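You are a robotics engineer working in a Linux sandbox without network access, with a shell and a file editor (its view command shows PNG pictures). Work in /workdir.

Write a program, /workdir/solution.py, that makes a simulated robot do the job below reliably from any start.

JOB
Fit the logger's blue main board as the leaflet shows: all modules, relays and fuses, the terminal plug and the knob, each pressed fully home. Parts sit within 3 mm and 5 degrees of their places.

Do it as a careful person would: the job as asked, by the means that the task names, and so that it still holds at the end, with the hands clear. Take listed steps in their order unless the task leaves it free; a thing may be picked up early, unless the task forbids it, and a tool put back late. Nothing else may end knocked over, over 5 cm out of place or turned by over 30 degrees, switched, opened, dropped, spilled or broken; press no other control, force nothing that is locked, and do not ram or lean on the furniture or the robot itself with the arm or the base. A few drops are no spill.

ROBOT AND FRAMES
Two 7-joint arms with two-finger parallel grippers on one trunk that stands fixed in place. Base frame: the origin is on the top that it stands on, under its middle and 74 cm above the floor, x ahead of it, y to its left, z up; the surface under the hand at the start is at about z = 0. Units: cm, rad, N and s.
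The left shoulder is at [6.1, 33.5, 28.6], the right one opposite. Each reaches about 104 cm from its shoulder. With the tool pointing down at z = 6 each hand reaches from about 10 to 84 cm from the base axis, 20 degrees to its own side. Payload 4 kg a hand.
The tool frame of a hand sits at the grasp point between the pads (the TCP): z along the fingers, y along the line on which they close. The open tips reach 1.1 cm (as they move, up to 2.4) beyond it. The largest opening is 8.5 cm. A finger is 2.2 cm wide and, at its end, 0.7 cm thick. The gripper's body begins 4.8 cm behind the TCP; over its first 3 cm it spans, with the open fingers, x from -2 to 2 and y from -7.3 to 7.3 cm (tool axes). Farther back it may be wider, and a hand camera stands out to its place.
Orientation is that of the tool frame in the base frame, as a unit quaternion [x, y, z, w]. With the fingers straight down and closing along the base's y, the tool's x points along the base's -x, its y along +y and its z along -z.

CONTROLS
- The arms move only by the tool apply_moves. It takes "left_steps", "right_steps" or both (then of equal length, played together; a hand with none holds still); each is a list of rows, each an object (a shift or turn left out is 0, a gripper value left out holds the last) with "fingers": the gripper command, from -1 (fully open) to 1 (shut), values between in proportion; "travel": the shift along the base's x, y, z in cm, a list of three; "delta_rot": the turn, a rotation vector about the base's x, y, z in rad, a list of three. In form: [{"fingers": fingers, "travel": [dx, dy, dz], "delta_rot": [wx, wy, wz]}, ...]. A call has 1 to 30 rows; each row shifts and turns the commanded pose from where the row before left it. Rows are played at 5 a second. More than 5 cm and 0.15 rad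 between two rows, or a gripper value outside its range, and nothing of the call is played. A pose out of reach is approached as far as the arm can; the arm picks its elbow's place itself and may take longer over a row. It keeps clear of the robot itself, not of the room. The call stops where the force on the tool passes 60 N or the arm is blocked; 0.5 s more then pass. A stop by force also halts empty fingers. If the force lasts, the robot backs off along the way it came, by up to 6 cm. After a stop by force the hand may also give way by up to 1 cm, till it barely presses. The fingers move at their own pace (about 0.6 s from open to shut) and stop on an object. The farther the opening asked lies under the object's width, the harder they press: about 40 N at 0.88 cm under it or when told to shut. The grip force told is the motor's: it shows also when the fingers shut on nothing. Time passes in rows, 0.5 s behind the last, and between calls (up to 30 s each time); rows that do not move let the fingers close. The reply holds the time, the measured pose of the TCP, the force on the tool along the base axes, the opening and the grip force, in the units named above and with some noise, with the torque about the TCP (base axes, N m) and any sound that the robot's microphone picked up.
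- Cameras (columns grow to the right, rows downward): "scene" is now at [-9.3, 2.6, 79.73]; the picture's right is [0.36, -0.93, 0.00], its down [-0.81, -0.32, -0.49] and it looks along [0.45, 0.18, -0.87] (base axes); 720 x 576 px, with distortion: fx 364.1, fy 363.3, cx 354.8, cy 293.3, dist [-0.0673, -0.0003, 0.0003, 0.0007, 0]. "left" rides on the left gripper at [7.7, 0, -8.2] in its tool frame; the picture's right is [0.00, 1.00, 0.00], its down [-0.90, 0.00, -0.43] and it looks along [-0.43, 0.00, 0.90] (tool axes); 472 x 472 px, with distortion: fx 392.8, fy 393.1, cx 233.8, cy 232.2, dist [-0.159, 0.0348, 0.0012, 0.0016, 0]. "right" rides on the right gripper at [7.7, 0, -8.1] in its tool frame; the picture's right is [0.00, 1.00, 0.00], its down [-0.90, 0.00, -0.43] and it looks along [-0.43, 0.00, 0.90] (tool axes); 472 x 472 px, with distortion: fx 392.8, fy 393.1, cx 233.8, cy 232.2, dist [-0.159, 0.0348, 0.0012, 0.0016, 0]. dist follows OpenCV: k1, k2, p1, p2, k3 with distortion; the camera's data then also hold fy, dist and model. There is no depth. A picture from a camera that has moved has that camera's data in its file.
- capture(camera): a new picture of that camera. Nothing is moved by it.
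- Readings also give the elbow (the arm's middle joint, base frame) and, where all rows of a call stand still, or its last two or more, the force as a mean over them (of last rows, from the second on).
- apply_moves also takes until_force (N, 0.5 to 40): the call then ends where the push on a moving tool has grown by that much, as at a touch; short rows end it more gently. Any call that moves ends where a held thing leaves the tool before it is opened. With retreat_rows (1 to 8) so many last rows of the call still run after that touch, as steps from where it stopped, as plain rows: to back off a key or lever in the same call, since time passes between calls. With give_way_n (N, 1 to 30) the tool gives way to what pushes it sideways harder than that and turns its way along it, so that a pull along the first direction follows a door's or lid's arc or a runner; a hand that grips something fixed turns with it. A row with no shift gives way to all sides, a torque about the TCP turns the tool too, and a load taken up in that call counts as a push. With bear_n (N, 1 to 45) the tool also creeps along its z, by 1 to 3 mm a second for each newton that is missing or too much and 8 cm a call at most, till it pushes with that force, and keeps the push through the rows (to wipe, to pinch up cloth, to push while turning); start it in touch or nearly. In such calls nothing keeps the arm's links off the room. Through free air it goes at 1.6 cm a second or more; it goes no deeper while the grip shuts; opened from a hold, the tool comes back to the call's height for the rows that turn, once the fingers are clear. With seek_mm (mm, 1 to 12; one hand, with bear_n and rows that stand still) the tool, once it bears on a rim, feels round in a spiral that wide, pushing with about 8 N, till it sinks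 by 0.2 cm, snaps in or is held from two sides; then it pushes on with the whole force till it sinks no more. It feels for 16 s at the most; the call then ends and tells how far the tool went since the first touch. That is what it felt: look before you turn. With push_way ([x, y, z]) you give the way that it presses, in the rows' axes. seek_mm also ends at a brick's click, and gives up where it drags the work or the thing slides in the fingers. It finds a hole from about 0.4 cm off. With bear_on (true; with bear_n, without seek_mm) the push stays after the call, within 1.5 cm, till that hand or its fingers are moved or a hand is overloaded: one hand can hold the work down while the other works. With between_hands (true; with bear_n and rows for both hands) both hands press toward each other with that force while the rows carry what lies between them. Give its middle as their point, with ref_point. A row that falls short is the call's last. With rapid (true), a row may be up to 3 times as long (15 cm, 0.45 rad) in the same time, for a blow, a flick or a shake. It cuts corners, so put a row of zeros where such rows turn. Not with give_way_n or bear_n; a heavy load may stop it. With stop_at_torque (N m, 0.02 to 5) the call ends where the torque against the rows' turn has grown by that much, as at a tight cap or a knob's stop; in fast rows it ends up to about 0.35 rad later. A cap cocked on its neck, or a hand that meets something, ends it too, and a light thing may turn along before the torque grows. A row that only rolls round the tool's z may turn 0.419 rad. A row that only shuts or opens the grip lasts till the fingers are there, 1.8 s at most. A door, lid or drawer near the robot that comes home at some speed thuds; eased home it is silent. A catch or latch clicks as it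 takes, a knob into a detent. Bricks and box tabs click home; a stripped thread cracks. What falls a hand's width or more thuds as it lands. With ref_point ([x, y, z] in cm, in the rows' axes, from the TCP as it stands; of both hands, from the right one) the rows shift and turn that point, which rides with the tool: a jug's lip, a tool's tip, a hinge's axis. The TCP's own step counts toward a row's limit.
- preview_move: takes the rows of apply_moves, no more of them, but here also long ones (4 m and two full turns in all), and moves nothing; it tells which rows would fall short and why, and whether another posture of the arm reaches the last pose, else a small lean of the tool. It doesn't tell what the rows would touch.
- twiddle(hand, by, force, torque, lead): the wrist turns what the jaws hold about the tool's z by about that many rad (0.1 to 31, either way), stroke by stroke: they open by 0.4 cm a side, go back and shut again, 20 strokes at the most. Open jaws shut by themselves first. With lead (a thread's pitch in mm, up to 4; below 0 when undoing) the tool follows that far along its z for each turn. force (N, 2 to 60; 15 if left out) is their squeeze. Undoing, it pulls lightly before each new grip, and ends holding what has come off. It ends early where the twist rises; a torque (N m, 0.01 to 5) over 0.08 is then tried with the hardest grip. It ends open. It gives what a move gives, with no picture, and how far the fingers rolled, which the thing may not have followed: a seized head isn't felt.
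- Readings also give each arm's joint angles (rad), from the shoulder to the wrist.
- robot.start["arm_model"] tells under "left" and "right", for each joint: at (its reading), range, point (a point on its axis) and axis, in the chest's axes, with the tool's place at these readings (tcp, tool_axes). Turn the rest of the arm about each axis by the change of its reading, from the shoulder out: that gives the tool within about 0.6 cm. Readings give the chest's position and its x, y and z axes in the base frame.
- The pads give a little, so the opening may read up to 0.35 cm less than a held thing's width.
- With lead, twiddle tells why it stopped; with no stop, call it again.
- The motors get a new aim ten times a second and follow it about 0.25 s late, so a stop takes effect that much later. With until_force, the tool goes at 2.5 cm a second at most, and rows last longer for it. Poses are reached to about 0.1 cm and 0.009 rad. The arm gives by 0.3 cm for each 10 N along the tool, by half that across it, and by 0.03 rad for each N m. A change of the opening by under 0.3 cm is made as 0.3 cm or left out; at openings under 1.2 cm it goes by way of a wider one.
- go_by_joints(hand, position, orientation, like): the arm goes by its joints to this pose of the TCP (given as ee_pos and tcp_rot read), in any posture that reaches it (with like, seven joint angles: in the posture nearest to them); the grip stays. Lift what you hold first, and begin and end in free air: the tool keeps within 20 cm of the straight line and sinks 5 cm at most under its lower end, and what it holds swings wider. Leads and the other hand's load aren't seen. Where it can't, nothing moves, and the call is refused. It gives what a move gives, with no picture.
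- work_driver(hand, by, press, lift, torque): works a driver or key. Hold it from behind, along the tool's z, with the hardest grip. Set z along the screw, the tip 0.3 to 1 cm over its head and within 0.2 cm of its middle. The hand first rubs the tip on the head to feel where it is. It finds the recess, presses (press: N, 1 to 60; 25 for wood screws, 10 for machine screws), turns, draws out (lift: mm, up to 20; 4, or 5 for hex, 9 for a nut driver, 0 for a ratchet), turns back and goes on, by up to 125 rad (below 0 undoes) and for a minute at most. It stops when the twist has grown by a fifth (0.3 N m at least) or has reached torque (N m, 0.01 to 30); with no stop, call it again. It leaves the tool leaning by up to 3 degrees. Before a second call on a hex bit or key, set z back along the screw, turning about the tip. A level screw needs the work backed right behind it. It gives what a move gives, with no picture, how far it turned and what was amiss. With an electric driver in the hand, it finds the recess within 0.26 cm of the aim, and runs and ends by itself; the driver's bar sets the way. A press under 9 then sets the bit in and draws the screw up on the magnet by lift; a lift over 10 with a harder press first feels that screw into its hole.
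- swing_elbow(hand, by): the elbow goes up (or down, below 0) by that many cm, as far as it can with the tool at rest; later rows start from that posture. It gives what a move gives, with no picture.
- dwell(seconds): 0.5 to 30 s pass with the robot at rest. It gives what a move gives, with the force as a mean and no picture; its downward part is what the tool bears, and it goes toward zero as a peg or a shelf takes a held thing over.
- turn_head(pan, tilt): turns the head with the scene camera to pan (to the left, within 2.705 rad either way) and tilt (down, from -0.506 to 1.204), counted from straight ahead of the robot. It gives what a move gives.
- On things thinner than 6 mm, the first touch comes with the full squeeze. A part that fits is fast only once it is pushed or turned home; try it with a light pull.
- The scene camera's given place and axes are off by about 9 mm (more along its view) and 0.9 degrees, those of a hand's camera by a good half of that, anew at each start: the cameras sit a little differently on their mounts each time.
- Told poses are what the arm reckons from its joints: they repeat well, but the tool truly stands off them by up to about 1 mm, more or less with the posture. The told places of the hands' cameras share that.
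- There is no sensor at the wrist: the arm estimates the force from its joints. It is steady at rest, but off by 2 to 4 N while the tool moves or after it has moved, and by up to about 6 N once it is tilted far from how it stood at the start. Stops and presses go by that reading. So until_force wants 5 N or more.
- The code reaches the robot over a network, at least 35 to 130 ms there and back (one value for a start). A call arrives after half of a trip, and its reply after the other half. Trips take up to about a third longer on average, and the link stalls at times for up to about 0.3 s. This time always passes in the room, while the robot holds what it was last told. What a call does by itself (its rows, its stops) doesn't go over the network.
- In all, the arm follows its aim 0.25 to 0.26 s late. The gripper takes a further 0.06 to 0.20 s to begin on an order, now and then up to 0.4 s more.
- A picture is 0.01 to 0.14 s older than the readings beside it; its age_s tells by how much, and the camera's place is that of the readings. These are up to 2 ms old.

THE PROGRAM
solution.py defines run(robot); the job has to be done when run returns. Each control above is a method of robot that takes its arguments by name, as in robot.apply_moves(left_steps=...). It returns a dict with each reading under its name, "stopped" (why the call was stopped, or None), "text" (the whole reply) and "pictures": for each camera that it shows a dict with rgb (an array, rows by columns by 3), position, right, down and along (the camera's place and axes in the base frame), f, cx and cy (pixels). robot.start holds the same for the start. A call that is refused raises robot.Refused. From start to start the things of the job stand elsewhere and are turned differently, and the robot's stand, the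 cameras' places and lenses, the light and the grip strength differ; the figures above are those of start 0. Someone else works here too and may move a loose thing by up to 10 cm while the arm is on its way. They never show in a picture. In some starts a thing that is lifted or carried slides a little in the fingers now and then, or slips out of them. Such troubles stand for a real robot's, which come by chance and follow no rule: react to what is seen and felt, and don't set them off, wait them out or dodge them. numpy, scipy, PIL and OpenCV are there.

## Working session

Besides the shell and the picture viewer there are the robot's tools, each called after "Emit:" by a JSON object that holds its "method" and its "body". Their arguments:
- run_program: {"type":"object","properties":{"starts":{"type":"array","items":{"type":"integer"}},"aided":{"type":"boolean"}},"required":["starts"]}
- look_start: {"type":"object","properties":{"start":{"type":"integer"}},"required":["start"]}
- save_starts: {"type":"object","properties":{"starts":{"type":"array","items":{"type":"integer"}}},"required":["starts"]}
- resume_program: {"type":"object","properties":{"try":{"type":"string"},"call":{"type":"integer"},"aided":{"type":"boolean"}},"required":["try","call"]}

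Start 0 reads:
time: 0.0
left_ee_pos: [39.71, 43.6, 29.43]
left_tcp_rot: [0.0, 1.0, 0.0, 0.0]
left_contact_force: [0.0, 0.0, 0.0]
left_moment: [0.0, 0.0, 0.0]
left_width: 8.52
left_grip_force: 0.0
left_joint angles: [0.122, 0.131, 0.494, 1.773, -0.065, 1.253, -2.752]
left_elbow: [11.8, 32.88, 70.31]
right_ee_pos: [36.87, 7.42, 34.28]
right_tcp_rot: [0.0, 1.0, 0.001, 0.0]
right_contact_force: [0.0, 0.0, 0.0]
right_moment: [0.0, 0.0, 0.0]
right_width: 8.52
right_grip_force: 0.1
right_joint angles: [0.929, 0.478, 0.023, 1.114, -0.01, 1.548, 2.234]
right_elbow: [18.1, -17.79, 65.91]
chest position: [-0.0, -0.0, 28.58]
chest axes: [[1.0, 0.0, 0.0], [0.0, 1.0, 0.0], [0.0, 0.0, 1.0]]
head pan, tilt: [0.37, 1.061]
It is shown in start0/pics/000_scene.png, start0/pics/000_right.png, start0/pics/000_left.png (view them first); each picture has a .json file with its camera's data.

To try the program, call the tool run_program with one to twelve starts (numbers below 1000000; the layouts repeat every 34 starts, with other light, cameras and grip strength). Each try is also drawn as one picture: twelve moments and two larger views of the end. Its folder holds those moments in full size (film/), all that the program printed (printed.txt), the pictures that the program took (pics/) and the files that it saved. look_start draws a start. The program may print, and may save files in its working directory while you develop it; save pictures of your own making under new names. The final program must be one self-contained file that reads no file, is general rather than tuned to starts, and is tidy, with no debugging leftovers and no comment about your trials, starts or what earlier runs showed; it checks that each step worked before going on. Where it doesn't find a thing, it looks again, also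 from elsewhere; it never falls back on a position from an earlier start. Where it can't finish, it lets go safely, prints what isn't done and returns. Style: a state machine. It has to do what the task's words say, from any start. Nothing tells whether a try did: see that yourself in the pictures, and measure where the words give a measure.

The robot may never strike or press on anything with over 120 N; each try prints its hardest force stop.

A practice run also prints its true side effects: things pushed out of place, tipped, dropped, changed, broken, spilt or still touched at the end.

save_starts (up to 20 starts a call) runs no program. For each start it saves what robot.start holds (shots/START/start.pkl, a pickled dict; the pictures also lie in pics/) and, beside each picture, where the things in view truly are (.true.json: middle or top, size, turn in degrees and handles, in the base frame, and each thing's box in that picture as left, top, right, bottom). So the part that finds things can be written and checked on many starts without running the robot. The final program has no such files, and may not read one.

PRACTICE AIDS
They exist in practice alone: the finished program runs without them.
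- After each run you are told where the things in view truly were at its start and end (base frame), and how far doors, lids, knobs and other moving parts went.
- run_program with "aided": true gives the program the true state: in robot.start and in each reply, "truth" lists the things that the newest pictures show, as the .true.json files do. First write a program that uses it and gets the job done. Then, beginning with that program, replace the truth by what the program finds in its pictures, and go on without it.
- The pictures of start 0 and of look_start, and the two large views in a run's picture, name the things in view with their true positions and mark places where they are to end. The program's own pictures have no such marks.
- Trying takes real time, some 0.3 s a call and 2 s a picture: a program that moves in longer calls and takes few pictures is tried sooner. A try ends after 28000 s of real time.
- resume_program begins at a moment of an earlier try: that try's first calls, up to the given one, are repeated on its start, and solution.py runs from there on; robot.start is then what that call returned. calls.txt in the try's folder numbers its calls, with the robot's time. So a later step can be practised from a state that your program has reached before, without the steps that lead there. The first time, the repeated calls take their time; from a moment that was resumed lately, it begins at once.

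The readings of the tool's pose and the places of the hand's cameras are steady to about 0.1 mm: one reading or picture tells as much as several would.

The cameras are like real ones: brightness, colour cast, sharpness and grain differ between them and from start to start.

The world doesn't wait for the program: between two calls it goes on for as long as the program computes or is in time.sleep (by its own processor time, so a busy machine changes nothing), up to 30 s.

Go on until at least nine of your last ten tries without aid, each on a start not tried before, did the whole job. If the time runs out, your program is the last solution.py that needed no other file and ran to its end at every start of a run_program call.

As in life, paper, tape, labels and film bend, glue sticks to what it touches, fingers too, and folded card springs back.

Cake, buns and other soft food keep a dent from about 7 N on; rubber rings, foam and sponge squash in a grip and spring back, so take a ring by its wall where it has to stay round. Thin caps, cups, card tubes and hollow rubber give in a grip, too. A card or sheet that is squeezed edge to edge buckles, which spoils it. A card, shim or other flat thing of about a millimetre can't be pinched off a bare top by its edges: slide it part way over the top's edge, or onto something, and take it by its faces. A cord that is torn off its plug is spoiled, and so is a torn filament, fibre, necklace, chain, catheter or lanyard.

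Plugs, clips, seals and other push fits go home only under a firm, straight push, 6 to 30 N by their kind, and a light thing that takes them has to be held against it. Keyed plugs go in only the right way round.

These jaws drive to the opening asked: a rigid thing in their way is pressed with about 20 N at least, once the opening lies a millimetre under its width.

```bash
cd /workdir; ls -laR . | head -50; nproc; python3 -c "import numpy, scipy, cv2, PIL; print(numpy.__version__, scipy.__version__, cv2.__version__, PIL.__version__)"; cat start0/pics/*.json
```

```text
.:
total 16
drwxr-xr-x  4 agent agent 4096 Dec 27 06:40 .
drwxr-xr-x 22 root  root  4096 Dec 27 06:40 ..
drwxr-xr-x  2 agent agent 4096 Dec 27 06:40 pics
drwxr-xr-x  3 agent agent 4096 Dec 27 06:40 start0

./pics:
total 8
drwxr-xr-x 2 agent agent 4096 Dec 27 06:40 .
drwxr-xr-x 4 agent agent 4096 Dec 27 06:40 ..

./start0:
total 12
drwxr-xr-x 3 agent agent 4096 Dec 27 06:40 .
drwxr-xr-x 4 agent agent 4096 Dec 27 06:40 ..
drwxr-xr-x 2 agent agent 4096 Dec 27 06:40 pics

./start0/pics:
total 1136
drwxr-xr-x 2 agent agent   4096 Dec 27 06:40 .
drwxr-xr-x 3 agent agent   4096 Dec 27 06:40 ..
-rw-r--r-- 1 agent agent    266 Jan  1  1970 000_left.json
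-rw-r--r-- 1 agent agent 269043 Jan  1  1970 000_left.png
-rw-r--r-- 1 agent agent    268 Jan  1  1970 000_right.json
-rw-r--r-- 1 agent agent 317591 Jan  1  1970 000_right.png
-rw-r--r-- 1 agent agent    269 Jan  1  1970 000_scene.json
-rw-r--r-- 1 agent agent 550302 Jan  1  1970 000_scene.png
2
2.3.5 1.16.1 4.12.0 12.3.0
{"position": [32.09, 43.55, 37.5], "right": [-0.0026, 1.0, -0.0001], "down": [0.9028, 0.0024, 0.4302], "along": [0.4302, 0.001, -0.9028], "f": 392.8, "cx": 233.8, "cy": 232.2, "fy": 393.1, "dist": [-0.159, 0.0348, 0.0012, 0.0016, 0], "model": "radial", "age_s": 0.1}{"position": [29.26, 7.39, 42.44], "right": [-0.0022, 1.0, 0.0009], "down": [0.9022, 0.0016, 0.4313], "along": [0.4313, 0.0017, -0.9022], "f": 392.8, "cx": 233.8, "cy": 232.2, "fy": 393.1, "dist": [-0.159, 0.0348, 0.0012, 0.0016, 0], "model": "radial", "age_s": 0.107}{"position": [-9.3, 2.6, 79.73], "right": [0.3619, -0.9322, 0.0], "down": [-0.814, -0.316, -0.4874], "along": [0.4544, 0.1764, -0.8732], "f": 364.1, "cx": 354.8, "cy": 293.3, "fy": 363.3, "dist": [-0.0673, -0.0003, 0.0003, 0.0007, 0], "model": "radial", "age_s": 0.095}
```

View /workdir/start0/pics/000_scene.png

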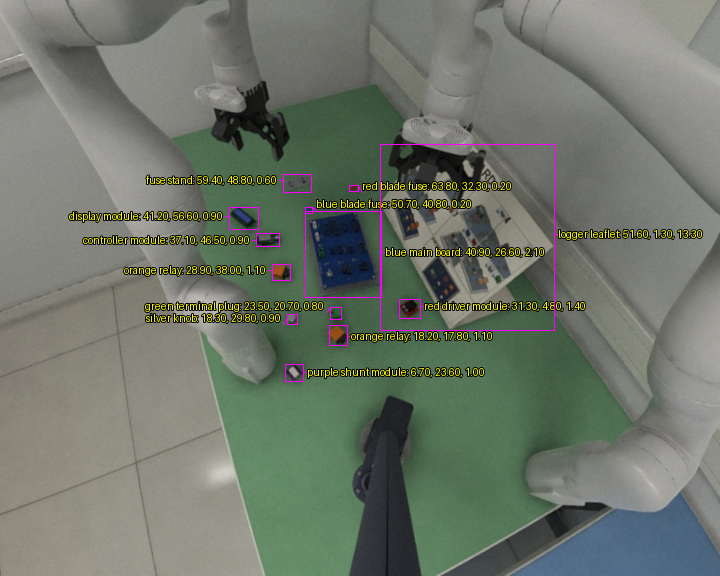

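View /workdir/start0/pics/000_right.png

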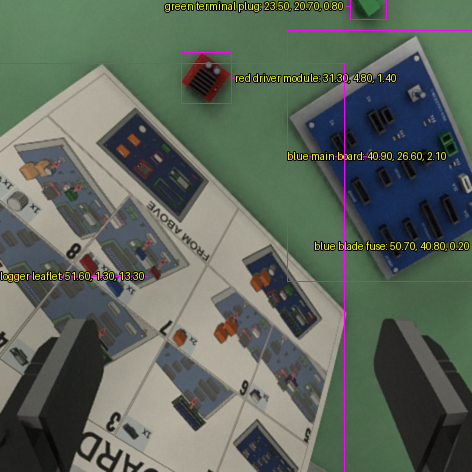

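View /workdir/start0/pics/000_left.png

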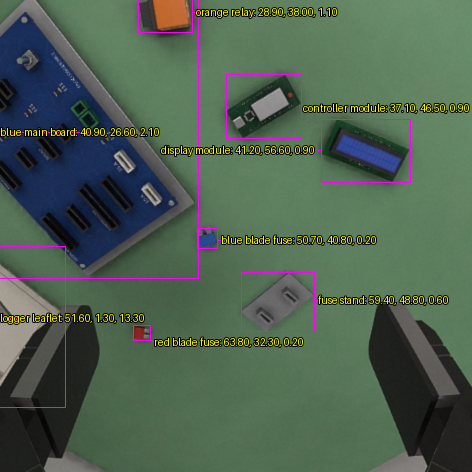

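Emit:
{"method": "save_starts", "body": {"starts": [0,1,2,3,4,5,6,7,8,9,10,11,12,13,14,15,16,17,18,19]}}

```text
shots/0: start.pkl, pics/000_scene.true.json, pics/000_right.true.json, pics/000_left.true.json
shots/1: start.pkl, pics/000_scene.true.json, pics/000_right.true.json, pics/000_left.true.json
shots/2: start.pkl, pics/000_scene.true.json, pics/000_right.true.json, pics/000_left.true.json
shots/3: start.pkl, pics/000_scene.true.json, pics/000_right.true.json, pics/000_left.true.json
shots/4: start.pkl, pics/000_scene.true.json, pics/000_right.true.json, pics/000_left.true.json
shots/5: start.pkl, pics/000_scene.true.json, pics/000_right.true.json, pics/000_left.true.json
shots/6: start.pkl, pics/000_scene.true.json, pics/000_right.true.json, pics/000_left.true.json
shots/7: start.pkl, pics/000_scene.true.json, pics/000_right.true.json, pics/000_left.true.json
shots/8: start.pkl, pics/000_scene.true.json, pics/000_right.true.json, pics/000_left.true.json
shots/9: start.pkl, pics/000_scene.true.json, pics/000_right.true.json, pics/000_left.true.json
shots/10: start.pkl, pics/000_scene.true.json, pics/000_right.true.json, pics/000_left.true.json
shots/11: start.pkl, pics/000_scene.true.json, pics/000_right.true.json, pics/000_left.true.json
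shots/12: start.pkl, pics/000_scene.true.json, pics/000_right.true.json, pics/000_left.true.json
shots/13: start.pkl, pics/000_scene.true.json, pics/000_right.true.json, pics/000_left.true.json
shots/14: start.pkl, pics/000_scene.true.json, pics/000_right.true.json, pics/000_left.true.json
shots/15: start.pkl, pics/000_scene.true.json, pics/000_right.true.json, pics/000_left.true.json
shots/16: start.pkl, pics/000_scene.true.json, pics/000_right.true.json, pics/000_left.true.json
shots/17: start.pkl, pics/000_scene.true.json, pics/000_right.true.json, pics/000_left.true.json
shots/18: start.pkl, pics/000_scene.true.json, pics/000_right.true.json, pics/000_left.true.json
shots/19: start.pkl, pics/000_scene.true.json, pics/000_right.true.json, pics/000_left.true.json
```

Emit:
{"method": "look_start", "body": {"start": 1}}

```text
time: 0.0
left_ee_pos: [44.33, 12.16, 25.63]
left_tcp_rot: [0.0, 1.0, 0.0, 0.0]
left_contact_force: [0.0, 0.0, 0.0]
left_moment: [0.0, 0.0, 0.0]
left_width: 8.51
left_grip_force: 0.1
left_joint angles: [0.124, 0.403, -0.534, 1.583, 0.215, 1.215, 2.445]
left_elbow: [22.11, 31.59, 67.41]
right_ee_pos: [45.52, -29.76, 24.6]
right_tcp_rot: [0.001, 1.0, 0.0, 0.0]
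right_contact_force: [0.0, 0.0, 0.0]
right_moment: [0.0, 0.0, 0.0]
right_width: 8.51
right_grip_force: 0.1
right_joint angles: [-0.775, 0.759, -1.522, 1.719, 0.768, 1.429, 2.278]
right_elbow: [25.5, -53.81, 59.5]
chest position: [-0.01, -0.01, 28.58]
chest axes: [[1.0, -0.0002, 0.0], [0.0002, 1.0, 0.0], [0.0, 0.0, 1.0]]
head pan, tilt: [0.028, 1.096]
pictures: runs/002_start1/pics/000_scene.png, runs/002_start1/pics/000_right.png, runs/002_start1/pics/000_left.png
```

Emit:
{"method": "save_starts", "body": {"starts": [20,21,22,23,24,25,26,27,28,29,30,31,32,33]}}

```text
shots/20: start.pkl, pics/000_scene.true.json, pics/000_right.true.json, pics/000_left.true.json
shots/21: start.pkl, pics/000_scene.true.json, pics/000_right.true.json, pics/000_left.true.json
shots/22: start.pkl, pics/000_scene.true.json, pics/000_right.true.json, pics/000_left.true.json
shots/23: start.pkl, pics/000_scene.true.json, pics/000_right.true.json, pics/000_left.true.json
shots/24: start.pkl, pics/000_scene.true.json, pics/000_right.true.json, pics/000_left.true.json
shots/25: start.pkl, pics/000_scene.true.json, pics/000_right.true.json, pics/000_left.true.json
shots/26: start.pkl, pics/000_scene.true.json, pics/000_right.true.json, pics/000_left.true.json
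shots/27: start.pkl, pics/000_scene.true.json, pics/000_right.true.json, pics/000_left.true.json
shots/28: start.pkl, pics/000_scene.true.json, pics/000_right.true.json, pics/000_left.true.json
shots/29: start.pkl, pics/000_scene.true.json, pics/000_right.true.json, pics/000_left.true.json
shots/30: start.pkl, pics/000_scene.true.json, pics/000_right.true.json, pics/000_left.true.json
shots/31: start.pkl, pics/000_scene.true.json, pics/000_right.true.json, pics/000_left.true.json
shots/32: start.pkl, pics/000_scene.true.json, pics/000_right.true.json, pics/000_left.true.json
shots/33: start.pkl, pics/000_scene.true.json, pics/000_right.true.json, pics/000_left.true.json
```

```bash
cd /workdir; ls shots/0 shots/0/pics; cat shots/0/pics/000_scene.true.json; python3 -c "
import pickle
d=pickle.load(open('shots/0/start.pkl','rb'))
for k,v in d.items():
    if k=='pictures':
        for c,p in v.items(): print(c,{a:(b if a!='rgb' else b.shape) for a,b in p.items()})
    else: print(k,repr(v))
"
```

```text
shots/0:
pics
start.pkl

shots/0/pics:
000_left.json
000_left.png
000_left.true.json
000_right.json
000_right.png
000_right.true.json
000_scene.json
000_scene.png
000_scene.true.json
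{"time_s": 0.0, "things": [{"name": "blue main board", "centre": [40.9, 26.6, 2.1], "size": [24.4, 15.4, 4.3], "yaw": -145.0, "tilt": 0, "foot_top_z": [0.0, 4.3], "box": [305, 211, 381, 297]}, {"name": "display module", "centre": [41.2, 56.6, 0.9], "size": [8.0, 3.6, 1.9], "yaw": 70.0, "tilt": 0, "foot_top_z": [0.0, 1.9], "box": [229, 207, 258, 229]}, {"name": "controller module", "centre": [37.1, 46.5, 0.9], "size": [6.2, 3.0, 1.8], "yaw": -58.0, "tilt": 0, "foot_top_z": [0.0, 1.8], "box": [256, 233, 279, 246]}, {"name": "red driver module", "centre": [31.3, 4.8, 1.4], "size": [3.6, 3.6, 2.7], "yaw": 144.0, "tilt": 0, "foot_top_z": [0.0, 2.7], "box": [399, 299, 420, 318]}, {"name": "purple shunt module", "centre": [6.7, 23.6, 1.0], "size": [3.0, 2.8, 2.0], "yaw": 62.0, "tilt": 0, "foot_top_z": [0.0, 2.0], "box": [285, 364, 303, 381]}, {"name": "orange relay", "centre": [28.9, 38.0, 1.1], "size": [2.8, 2.2, 3.9], "yaw": -173.0, "tilt": 90, "foot_top_z": [0.0, 2.2], "box": [272, 264, 290, 280]}, {"name": "orange relay", "centre": [18.2, 17.8, 1.1], "size": [2.8, 2.2, 3.9], "yaw": 158.0, "tilt": 90, "foot_top_z": [0.0, 2.2], "box": [329, 325, 347, 345]}, {"name": "red blade fuse", "centre": [63.8, 32.3, 0.2], "size": [1.9, 0.5, 1.9], "yaw": -11.0, "tilt": 88, "foot_top_z": [-0.1, 0.5], "box": [349, 185, 358, 191]}, {"name": "blue blade fuse", "centre": [50.7, 40.8, 0.2], "size": [1.9, 0.5, 1.9], "yaw": 107.0, "tilt": 88, "foot_top_z": [-0.1, 0.5], "box": [305, 207, 312, 213]}, {"name": "green terminal plug", "centre": [23.5, 20.7, 0.8], "size": [2.4, 1.5, 2.3], "yaw": 40.0, "tilt": 90, "foot_top_z": [0.0, 1.5], "box": [330, 307, 341, 319]}, {"name": "silver knob", "centre": [18.3, 29.8, 0.9], "size": [2.0, 2.0, 1.7], "yaw": -160.0, "tilt": 0, "foot_top_z": [0.0, 1.7], "box":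 [287, 314, 297, 324]}, {"name": "logger leaflet", "centre": [51.6, 1.3, 13.3], "size": [42.0, 19.3, 26.5], "yaw": -137.0, "tilt": 0, "foot_top_z": [0.0, 26.5], "box": [380, 144, 554, 330]}, {"name": "fuse stand", "centre": [59.4, 48.8, 0.6], "size": [4.4, 7.6, 1.2], "yaw": -135.0, "tilt": 0, "foot_top_z": [0.0, 1.2], "box": [283, 174, 311, 192]}]}stopped None
text 'time: 0.0\nleft_ee_pos: [39.71, 43.6, 29.43]\nleft_tcp_rot: [0.0, 1.0, 0.0, 0.0]\nleft_contact_force: [0.0, 0.0, 0.0]\nleft_moment: [0.0, 0.0, 0.0]\nleft_width: 8.52\nleft_grip_force: 0.0\nleft_joint angles: [0.122, 0.131, 0.494, 1.773, -0.065, 1.253, -2.752]\nleft_elbow: [11.8, 32.88, 70.31]\nright_ee_pos: [36.87, 7.42, 34.28]\nright_tcp_rot: [0.0, 1.0, 0.001, 0.0]\nright_contact_force: [0.0, 0.0, 0.0]\nright_moment: [0.0, 0.0, 0.0]\nright_width: 8.52\nright_grip_force: 0.1\nright_joint angles: [0.929, 0.478, 0.023, 1.114, -0.01, 1.548, 2.234]\nright_elbow: [18.1, -17.79, 65.91]\nchest position: [-0.0, -0.0, 28.58]\nchest axes: [[1.0, 0.0, 0.0], [0.0, 1.0, 0.0], [0.0, 0.0, 1.0]]\nhead pan, tilt: [0.37, 1.061]'
time 0.0
left_ee_pos [39.71, 43.6, 29.43]
left_tcp_rot [0.0, 1.0, 0.0, 0.0]
left_contact_force [0.0, 0.0, 0.0]
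left_moment [0.0, 0.0, 0.0]
left_width 8.52
left_grip_force 0.0
left_joint angles [0.122, 0.131, 0.494, 1.773, -0.065, 1.253, -2.752]
left_elbow [11.8, 32.88, 70.31]
right_ee_pos [36.87, 7.42, 34.28]
right_tcp_rot [0.0, 1.0, 0.001, 0.0]
right_contact_force [0.0, 0.0, 0.0]
right_moment [0.0, 0.0, 0.0]
right_width 8.52
right_grip_force 0.1
right_joint angles [0.929, 0.478, 0.023, 1.114, -0.01, 1.548, 2.234]
right_elbow [18.1, -17.79, 65.91]
chest position [-0.0, -0.0, 28.58]
chest axes [[1.0, 0.0, 0.0], [0.0, 1.0, 0.0], [0.0, 0.0, 1.0]]
head pan, tilt [0.37, 1.061]
scene {'position': array([-9.3 ,  2.6 , 79.73]), 'right': array([ 0.3619, -0.9322,  0.    ]), 'down': array([-0.814 , -0.316 , -0.4874]), 'along': array([ 0.4544,  0.1764, -0.8732]), 'f': 364.1, 'cx': 354.8, 'cy': 293.3, 'fy': 363.3, 'dist': array([-0.0673, -0.0003,  0.0003,  0.0007,  0.    ]), 'model': 'radial', 'age_s': 0.095, 'rgb': (576, 720, 3)}
right {'position': array([29.26,  7.39, 42.44]), 'right': array([-2.2e-03,  1.0e+00,  9.0e-04]), 'down': array([0.9022, 0.0016, 0.4313]), 'along': array([ 0.4313,  0.0017, -0.9022]), 'f': 392.8, 'cx': 233.8, 'cy': 232.2, 'fy': 393.1, 'dist': array([-0.159 ,  0.0348,  0.0012,  0.0016,  0.    ]), 'model': 'radial', 'age_s': 0.107, 'rgb': (472, 472, 3)}
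left {'position': array([32.09, 43.55, 37.5 ]), 'right': array([-2.6e-03,  1.0e+00, -1.0e-04]), 'down': array([0.9028, 0.0024, 0.4302]), 'along': array([ 0.4302,  0.001 , -0.9028]), 'f': 392.8, 'cx': 233.8, 'cy': 232.2, 'fy': 393.1, 'dist': array([-0.159 ,  0.0348,  0.0012,  0.0016,  0.    ]), 'model': 'radial', 'age_s': 0.1, 'rgb': (472, 472, 3)}
arm_model {'left': {'at': [0.12217, 0.13142, 0.49428, 1.77378, -0.06545, 1.25332, -2.75291], 'range': [[-3.05433, 3.05433], [-2.19911, 2.19911], [-3.05433, 3.05433], [0.03491, 2.53073], [-3.05433, 3.05433], [-2.04204, 2.04204], [-3.05433, 3.05433]], 'point': [[6.0, 33.0, -12.83], [6.07, 33.53, 0.0], [8.88, 33.83, 20.86], [11.85, 32.9, 41.68], [30.39, 39.82, 35.12], [39.71, 43.62, 31.8], [39.71, 43.6, 15.06]], 'axis': [[0.0, 0.0, -1.0], [0.1218, 0.9926, 0.0], [0.1301, -0.016, 0.9914], [-0.3595, 0.9311, 0.0622], [0.8788, 0.3603, -0.3129], [-0.3793, 0.9253, 0.0001], [-0.0006, -0.0002, -1.0]], 'slides': [False, False, False, False, False, False, False], 'tcp': [39.7, 43.59, 0.85], 'tool_axes': [[-1.0, -0.0003, 0.0006], [-0.0003, 1.0, -0.0002], [-0.0006, -0.0002, -1.0]]}, 'right': {'at': [0.92782, 0.47892, 0.02199, 1.11317, -0.01047, 1.54881, 2.2335], 'range': [[-3.05433, 3.05433], [-2.19911, 2.19911], [-3.05433, 3.05433], [0.03491, 2.53073], [-3.05433, 3.05433], [-2.04204, 2.04204], [-3.05433, 3.05433]], 'point': [[6.0, -33.0, -12.83], [6.43, -33.32, 0.0], [12.75, -25.95, 18.68], [18.06, -17.8, 37.34], [30.38, -0.98, 36.89], [36.88, 7.38, 36.67], [36.87, 7.41, 19.93]], 'axis': [[0.0, 0.0, 1.0], [-0.8004, 0.5995, 0.0], [-0.2762, -0.3688, -0.8875], [-0.7884, 0.615, -0.0102], [-0.6151, -0.7882, 0.0211], [-0.7883, 0.6153, 0.0003], [-0.0003, -0.0009, 1.0]], 'slides': [False, False, False, False, False, False, False], 'tcp': [36.88, 7.42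, 5.72], 'tool_axes': [[-1.0, 0.0, -0.0003], [0.0, 1.0, 0.0009], [0.0003, 0.0009, -1.0]]}}
```

View /workdir/runs/002_start1/pics/000_scene.png

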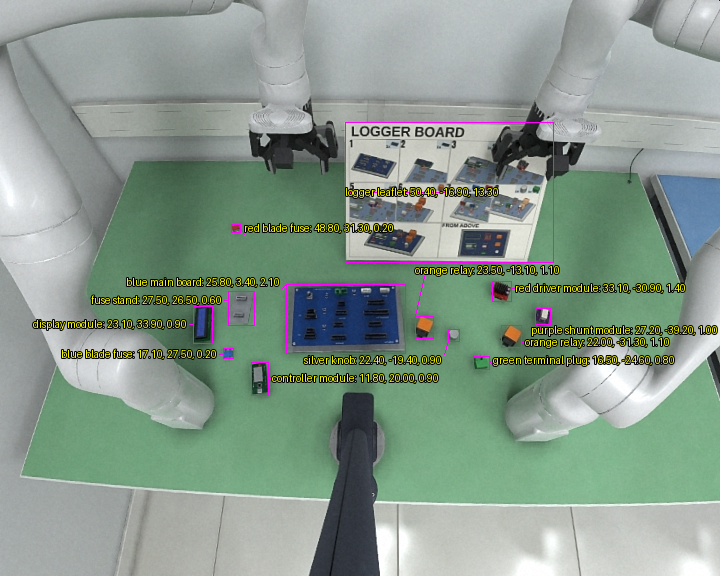

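```bash
cd /workdir; mkdir -p dev viz; cat > dev/ov.py <<'E'
import json,pickle,numpy as np,cv2
allt={}
for s in range(34):
    th={}
    for c in ['scene','left','right']:
        for t in json.load(open(f'shots/{s}/pics/000_{c}.true.json'))['things']:
            th[(t['name'],tuple(t['centre']))]=t
    allt[s]=list(th.values())
    d=pickle.load(open(f'shots/{s}/start.pkl','rb'))
    print('--',s,d['left_ee_pos'],d['right_ee_pos'],d['head pan, tilt'],d['pictures']['scene']['position'], d['chest position'])
    for t in allt[s]: print('   ',t['name'],t['centre'],t['size'],t['yaw'],t['tilt'],[ (k,t[k]) for k in t if k not in('name','centre','size','yaw','tilt','box','foot_top_z')])
pickle.dump(allt,open('dev/allt.pkl','wb'))
for k in range(0,34,6):
    ims=[pickle.load(open(f'shots/{s}/start.pkl','rb'))['pictures']['scene']['rgb'] for s in range(k,min(k+6,34))]
    while len(ims)<6: ims.append(ims[0]*0)
    cv2.imwrite(f'viz/ov{k}.png',np.vstack([np.hstack(ims[:3]),np.hstack(ims[3:])])[:,:,::-1])
E
python3 dev/ov.py > dev/ov.txt; head -100 dev/ov.txt; grep -v '^--' dev/ov.txt | sed 's/ \[.*//' | sort | uniq -c
```

```text
-- 0 [39.71, 43.6, 29.43] [36.87, 7.42, 34.28] [0.37, 1.061] [-9.3   2.6  79.73] [-0.0, -0.0, 28.58]
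    blue main board [40.9, 26.6, 2.1] [24.4, 15.4, 4.3] -145.0 0 []
    display module [41.2, 56.6, 0.9] [8.0, 3.6, 1.9] 70.0 0 []
    controller module [37.1, 46.5, 0.9] [6.2, 3.0, 1.8] -58.0 0 []
    red driver module [31.3, 4.8, 1.4] [3.6, 3.6, 2.7] 144.0 0 []
    purple shunt module [6.7, 23.6, 1.0] [3.0, 2.8, 2.0] 62.0 0 []
    orange relay [28.9, 38.0, 1.1] [2.8, 2.2, 3.9] -173.0 90 []
    orange relay [18.2, 17.8, 1.1] [2.8, 2.2, 3.9] 158.0 90 []
    red blade fuse [63.8, 32.3, 0.2] [1.9, 0.5, 1.9] -11.0 88 []
    blue blade fuse [50.7, 40.8, 0.2] [1.9, 0.5, 1.9] 107.0 88 []
    green terminal plug [23.5, 20.7, 0.8] [2.4, 1.5, 2.3] 40.0 90 []
    silver knob [18.3, 29.8, 0.9] [2.0, 2.0, 1.7] -160.0 0 []
    logger leaflet [51.6, 1.3, 13.3] [42.0, 19.3, 26.5] -137.0 0 []
    fuse stand [59.4, 48.8, 0.6] [4.4, 7.6, 1.2] -135.0 0 []
-- 1 [44.33, 12.16, 25.63] [45.52, -29.76, 24.6] [0.028, 1.096] [-9.09  0.19 79.47] [-0.01, -0.01, 28.58]
    blue main board [25.8, 3.4, 2.1] [24.4, 15.4, 4.3] 93.0 0 []
    display module [23.1, 33.9, 0.9] [8.0, 3.6, 1.9] 8.0 0 []
    controller module [11.8, 20.0, 0.9] [6.2, 3.0, 1.8] -168.0 0 []
    red driver module [33.1, -30.9, 1.4] [3.6, 3.6, 2.7] -114.0 0 []
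    purple shunt module [27.2, -39.2, 1.0] [3.0, 2.8, 2.0] 161.0 0 []
    orange relay [23.5, -13.1, 1.1] [2.8, 2.2, 3.9] 67.0 90 []
    orange relay [22.0, -31.3, 1.1] [2.8, 2.2, 3.9] 56.0 90 []
    red blade fuse [48.8, 31.3, 0.2] [1.9, 0.5, 1.9] 105.0 88 []
    blue blade fuse [17.1, 27.5, 0.2] [1.9, 0.5, 1.9] -79.0 88 []
    green terminal plug [16.5, -24.6, 0.8] [2.4, 1.5, 2.3] -82.0 90 []
    silver knob [22.4, -19.4, 0.9] [2.0, 2.0, 1.7] -155.0 0 []
    logger leaflet [50.4, -16.9, 13.3] [42.0, 19.3, 26.5] -89.0 0 []
    fuse stand [27.5, 26.5, 0.6] [4.4, 7.6, 1.2] -90.0 0 []
-- 2 [54.11, -4.96, 29.38] [44.95, -60.28, 25.55] [-0.339, 1.148] [-9.87 -2.15 79.14] [0.0, -0.01, 28.59]
    blue main board [18.4, -9.7, 2.1] [24.4, 15.4, 4.3] -91.0 0 []
    display module [27.4, 20.1, 0.9] [8.0, 3.6, 1.9] -21.0 0 []
    controller module [11.4, 21.9, 0.9] [6.2, 3.0, 1.8] -137.0 0 []
    red driver module [31.3, 4.0, 1.4] [3.6, 3.6, 2.7] -115.0 0 []
    purple shunt module [46.4, -27.9, 1.0] [3.0, 2.8, 2.0] -28.0 0 []
    orange relay [36.0, -13.4, 1.1] [2.8, 2.2, 3.9] -31.0 90 []
    orange relay [17.1, -33.6, 1.1] [2.8, 2.2, 3.9] 7.0 90 []
    red blade fuse [17.3, 6.4, 0.2] [1.9, 0.5, 1.9] 117.0 88 []
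    blue blade fuse [24.4, 8.9, 0.2] [1.9, 0.5, 1.9] -45.0 88 []
    silver knob [31.6, -30.1, 0.9] [2.0, 2.0, 1.7] 145.0 0 []
    logger leaflet [54.0, 6.7, 13.3] [42.0, 19.3, 26.5] -88.0 0 []
-- 3 [43.27, 15.77, 34.6] [40.57, -21.7, 34.87] [-0.105, 1.201] [-9.98 -0.63 78.8 ] [0.02, -0.01, 28.55]
    blue main board [22.3, -3.6, 2.1] [24.4, 15.4, 4.3] -87.0 0 []
    display module [11.0, 19.7, 0.9] [8.0, 3.6, 1.9] -73.0 0 []
    controller module [27.0, 14.1, 0.9] [6.2, 3.0, 1.8] 2.0 0 []
    red driver module [10.2, -13.0, 1.4] [3.6, 3.6, 2.7] 164.0 0 []
    purple shunt module [5.0, -19.8, 1.0] [3.0, 2.8, 2.0] 81.0 0 []
    orange relay [15.8, -28.3, 1.1] [2.8, 2.2, 3.9] 71.0 90 []
    orange relay [7.5, -6.8, 1.1] [2.8, 2.2, 3.9] -26.0 90 []
    red blade fuse [29.2, 21.1, 0.2] [1.9, 0.5, 1.9] -51.0 88 []
    blue blade fuse [21.2, 32.5, 0.2] [1.9, 0.5, 1.9] 153.0 88 []
    green terminal plug [36.8, -32.9, 0.8] [2.4, 1.5, 2.3] 65.0 90 []
    silver knob [25.9, -25.8, 0.9] [2.0, 2.0, 1.7] -106.0 0 []
    logger leaflet [49.4, 6.0, 13.3] [42.0, 19.3, 26.5] -99.0 0 []
    fuse stand [22.5, 26.5, 0.6] [4.4, 7.6, 1.2] -90.0 0 []
-- 4 [43.0, 16.05, 27.66] [43.49, -14.96, 29.12] [0.171, 1.201] [-10.03   1.04  78.81] [-0.0, 0.01, 28.59]
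    blue main board [29.7, 1.8, 2.1] [24.4, 15.4, 4.3] -85.0 0 []
    display module [35.5, 26.0, 0.9] [8.0, 3.6, 1.9] 10.0 0 []
    controller module [38.9, 47.8, 0.9] [6.2, 3.0, 1.8] -141.0 0 []
    red driver module [38.0, -36.2, 1.4] [3.6, 3.6, 2.7] -69.0 0 []
    purple shunt module [25.1, -19.3, 1.0] [3.0, 2.8, 2.0] 109.0 0 []
    orange relay [32.5, -26.6, 1.1] [2.8, 2.2, 3.9] -168.0 90 []
    orange relay [7.7, -17.7, 1.1] [2.8, 2.2, 3.9] -140.0 90 []
    red blade fuse [24.5, 20.1, 0.2] [1.9, 0.5, 1.9] -80.0 88 []
    blue blade fuse [7.8, 7.4, 0.2] [1.9, 0.5, 1.9] 140.0 88 []
    green terminal plug [38.7, -17.4, 0.8] [2.4, 1.5, 2.3] -58.0 90 []
    silver knob [32.4, -19.0, 0.9] [2.0, 2.0, 1.7] -103.0 0 []
    logger leaflet [53.8, 2.0, 13.3] [42.0, 19.3, 26.5] -84.0 0 []
    fuse stand [27.5, 36.5, 0.6] [4.4, 7.6, 1.2] -90.0 0 []
-- 5 [42.82, 16.77, 34.0] [43.67, -14.41, 24.47] [-0.03, 1.159] [-9.59 -0.19 79.07] [0.01, 0.0, 28.57]
    blue main board [18.1, -0.3, 2.1] [24.4, 15.4, 4.3] -112.0 0 []
    display module [27.6, 20.0, 0.9] [8.0, 3.6, 1.9] 48.0 0 []
    controller module [36.8, 34.6, 0.9] [6.2, 3.0, 1.8] 151.0 0 []
    red driver module [18.8, -38.7, 1.4] [3.6, 3.6, 2.7] -84.0 0 []
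    purple shunt module [11.8, -18.0, 1.0] [3.0, 2.8, 2.0] -3.0 0 []
    orange relay [30.0, -22.0, 1.1] [2.8, 2.2, 3.9] -169.0 90 []
    orange relay [3.8, -23.6, 1.1] [2.8, 2.2, 3.9] 87.0 90 []
    red blade fuse [15.5, 23.1, 0.2] [1.9, 0.5, 1.9] 143.0 88 []
    blue blade fuse [7.0, 18.3, 0.2] [1.9, 0.5, 1.9] 121.0 88 []
    green terminal plug [20.2, -26.7, 0.8] [2.4, 1.5, 2.3] 162.0 90 []
    silver knob [33.1, -9.5, 0.9] [2.0, 2.0, 1.7] -144.0 0 []
    logger leaflet [50.6, -4.8, 13.3] [42.0, 19.3, 26.5] -79.0 0 []
    fuse stand [22.5, 31.5, 0.6] [4.4, 7.6, 1.2] -90.0 0 []
-- 6 [43.03, 16.31, 26.18] [43.22, -15.56, 30.81] [-0.11, 1.201] [-9.98 -0.66 78.8 ] [-0.0, -0.02, 28.56]
    blue main board [21.2, -1.6, 2.1] [24.4, 15.4, 4.3] 97.0 0 []
    display module [4.9, 20.1, 0.9] [8.0, 3.6, 1.9] 9.0 0 []
    controller module [24.5, 24.7, 0.9] [6.2, 3.0, 1.8] -166.0 0 []
    red driver module [34.2, -42.3, 1.4] [3.6, 3.6, 2.7] 93.0 0 []
    purple shunt module [33.9, -6.2, 1.0] [3.0, 2.8, 2.0] -127.0 0 []
    orange relay [18.1, -41.9, 1.1] [2.8, 2.2, 3.9] -141.0 90 []
    orange relay [27.0, -26.8, 1.1] [2.8, 2.2, 3.9] -146.0 90 []
    red blade fuse [37.1, 18.8, 0.2] [1.9, 0.5, 1.9] -173.0 88 []
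    blue blade fuse [19.8, 35.9, 0.2] [1.9, 0.5, 1.9] 52.0 88 []
    green terminal plug [14.5, -20.0, 0.8] [2.4, 1.5, 2.3] -13.0 90 []
    silver knob [41.5, -23.2, 0.9] [2.0, 2.0, 1.7] 116.0 0 []
    logger leaflet [56.1, 3.5, 13.3] [42.0, 19.3, 26.5] -84.0 0 []
    fuse stand [27.5, 31.5, 0.6] [4.4, 7.6, 1.2] -90.0 0 []
-- 7 [42.79, 16.88, 25.28] [42.13, -18.46, 32.67] [0.005, 1.103] [-9.130e+00  4.000e-02  7.943e+01] [-0.01, 0.0, 28.58]
    blue main board [26.9, -2.1, 2.1] [24.4, 15.4, 4.3] -90.0 0 []
    display module [13.2, 12.8, 0.9] [8.0, 3.6, 1.9] -160.0 0 []
    controller module [34.2, 28.6, 0.9] [6.2, 3.0, 1.8] -24.0 0 []
     32     blue blade fuse
     34     blue main board
     33     controller module
     33     display module
     26     fuse stand
     33     green terminal plug
     34     logger leaflet
     66     orange relay
     34     purple shunt module
     34     red blade fuse
     31     red driver module
     34     silver knob
```

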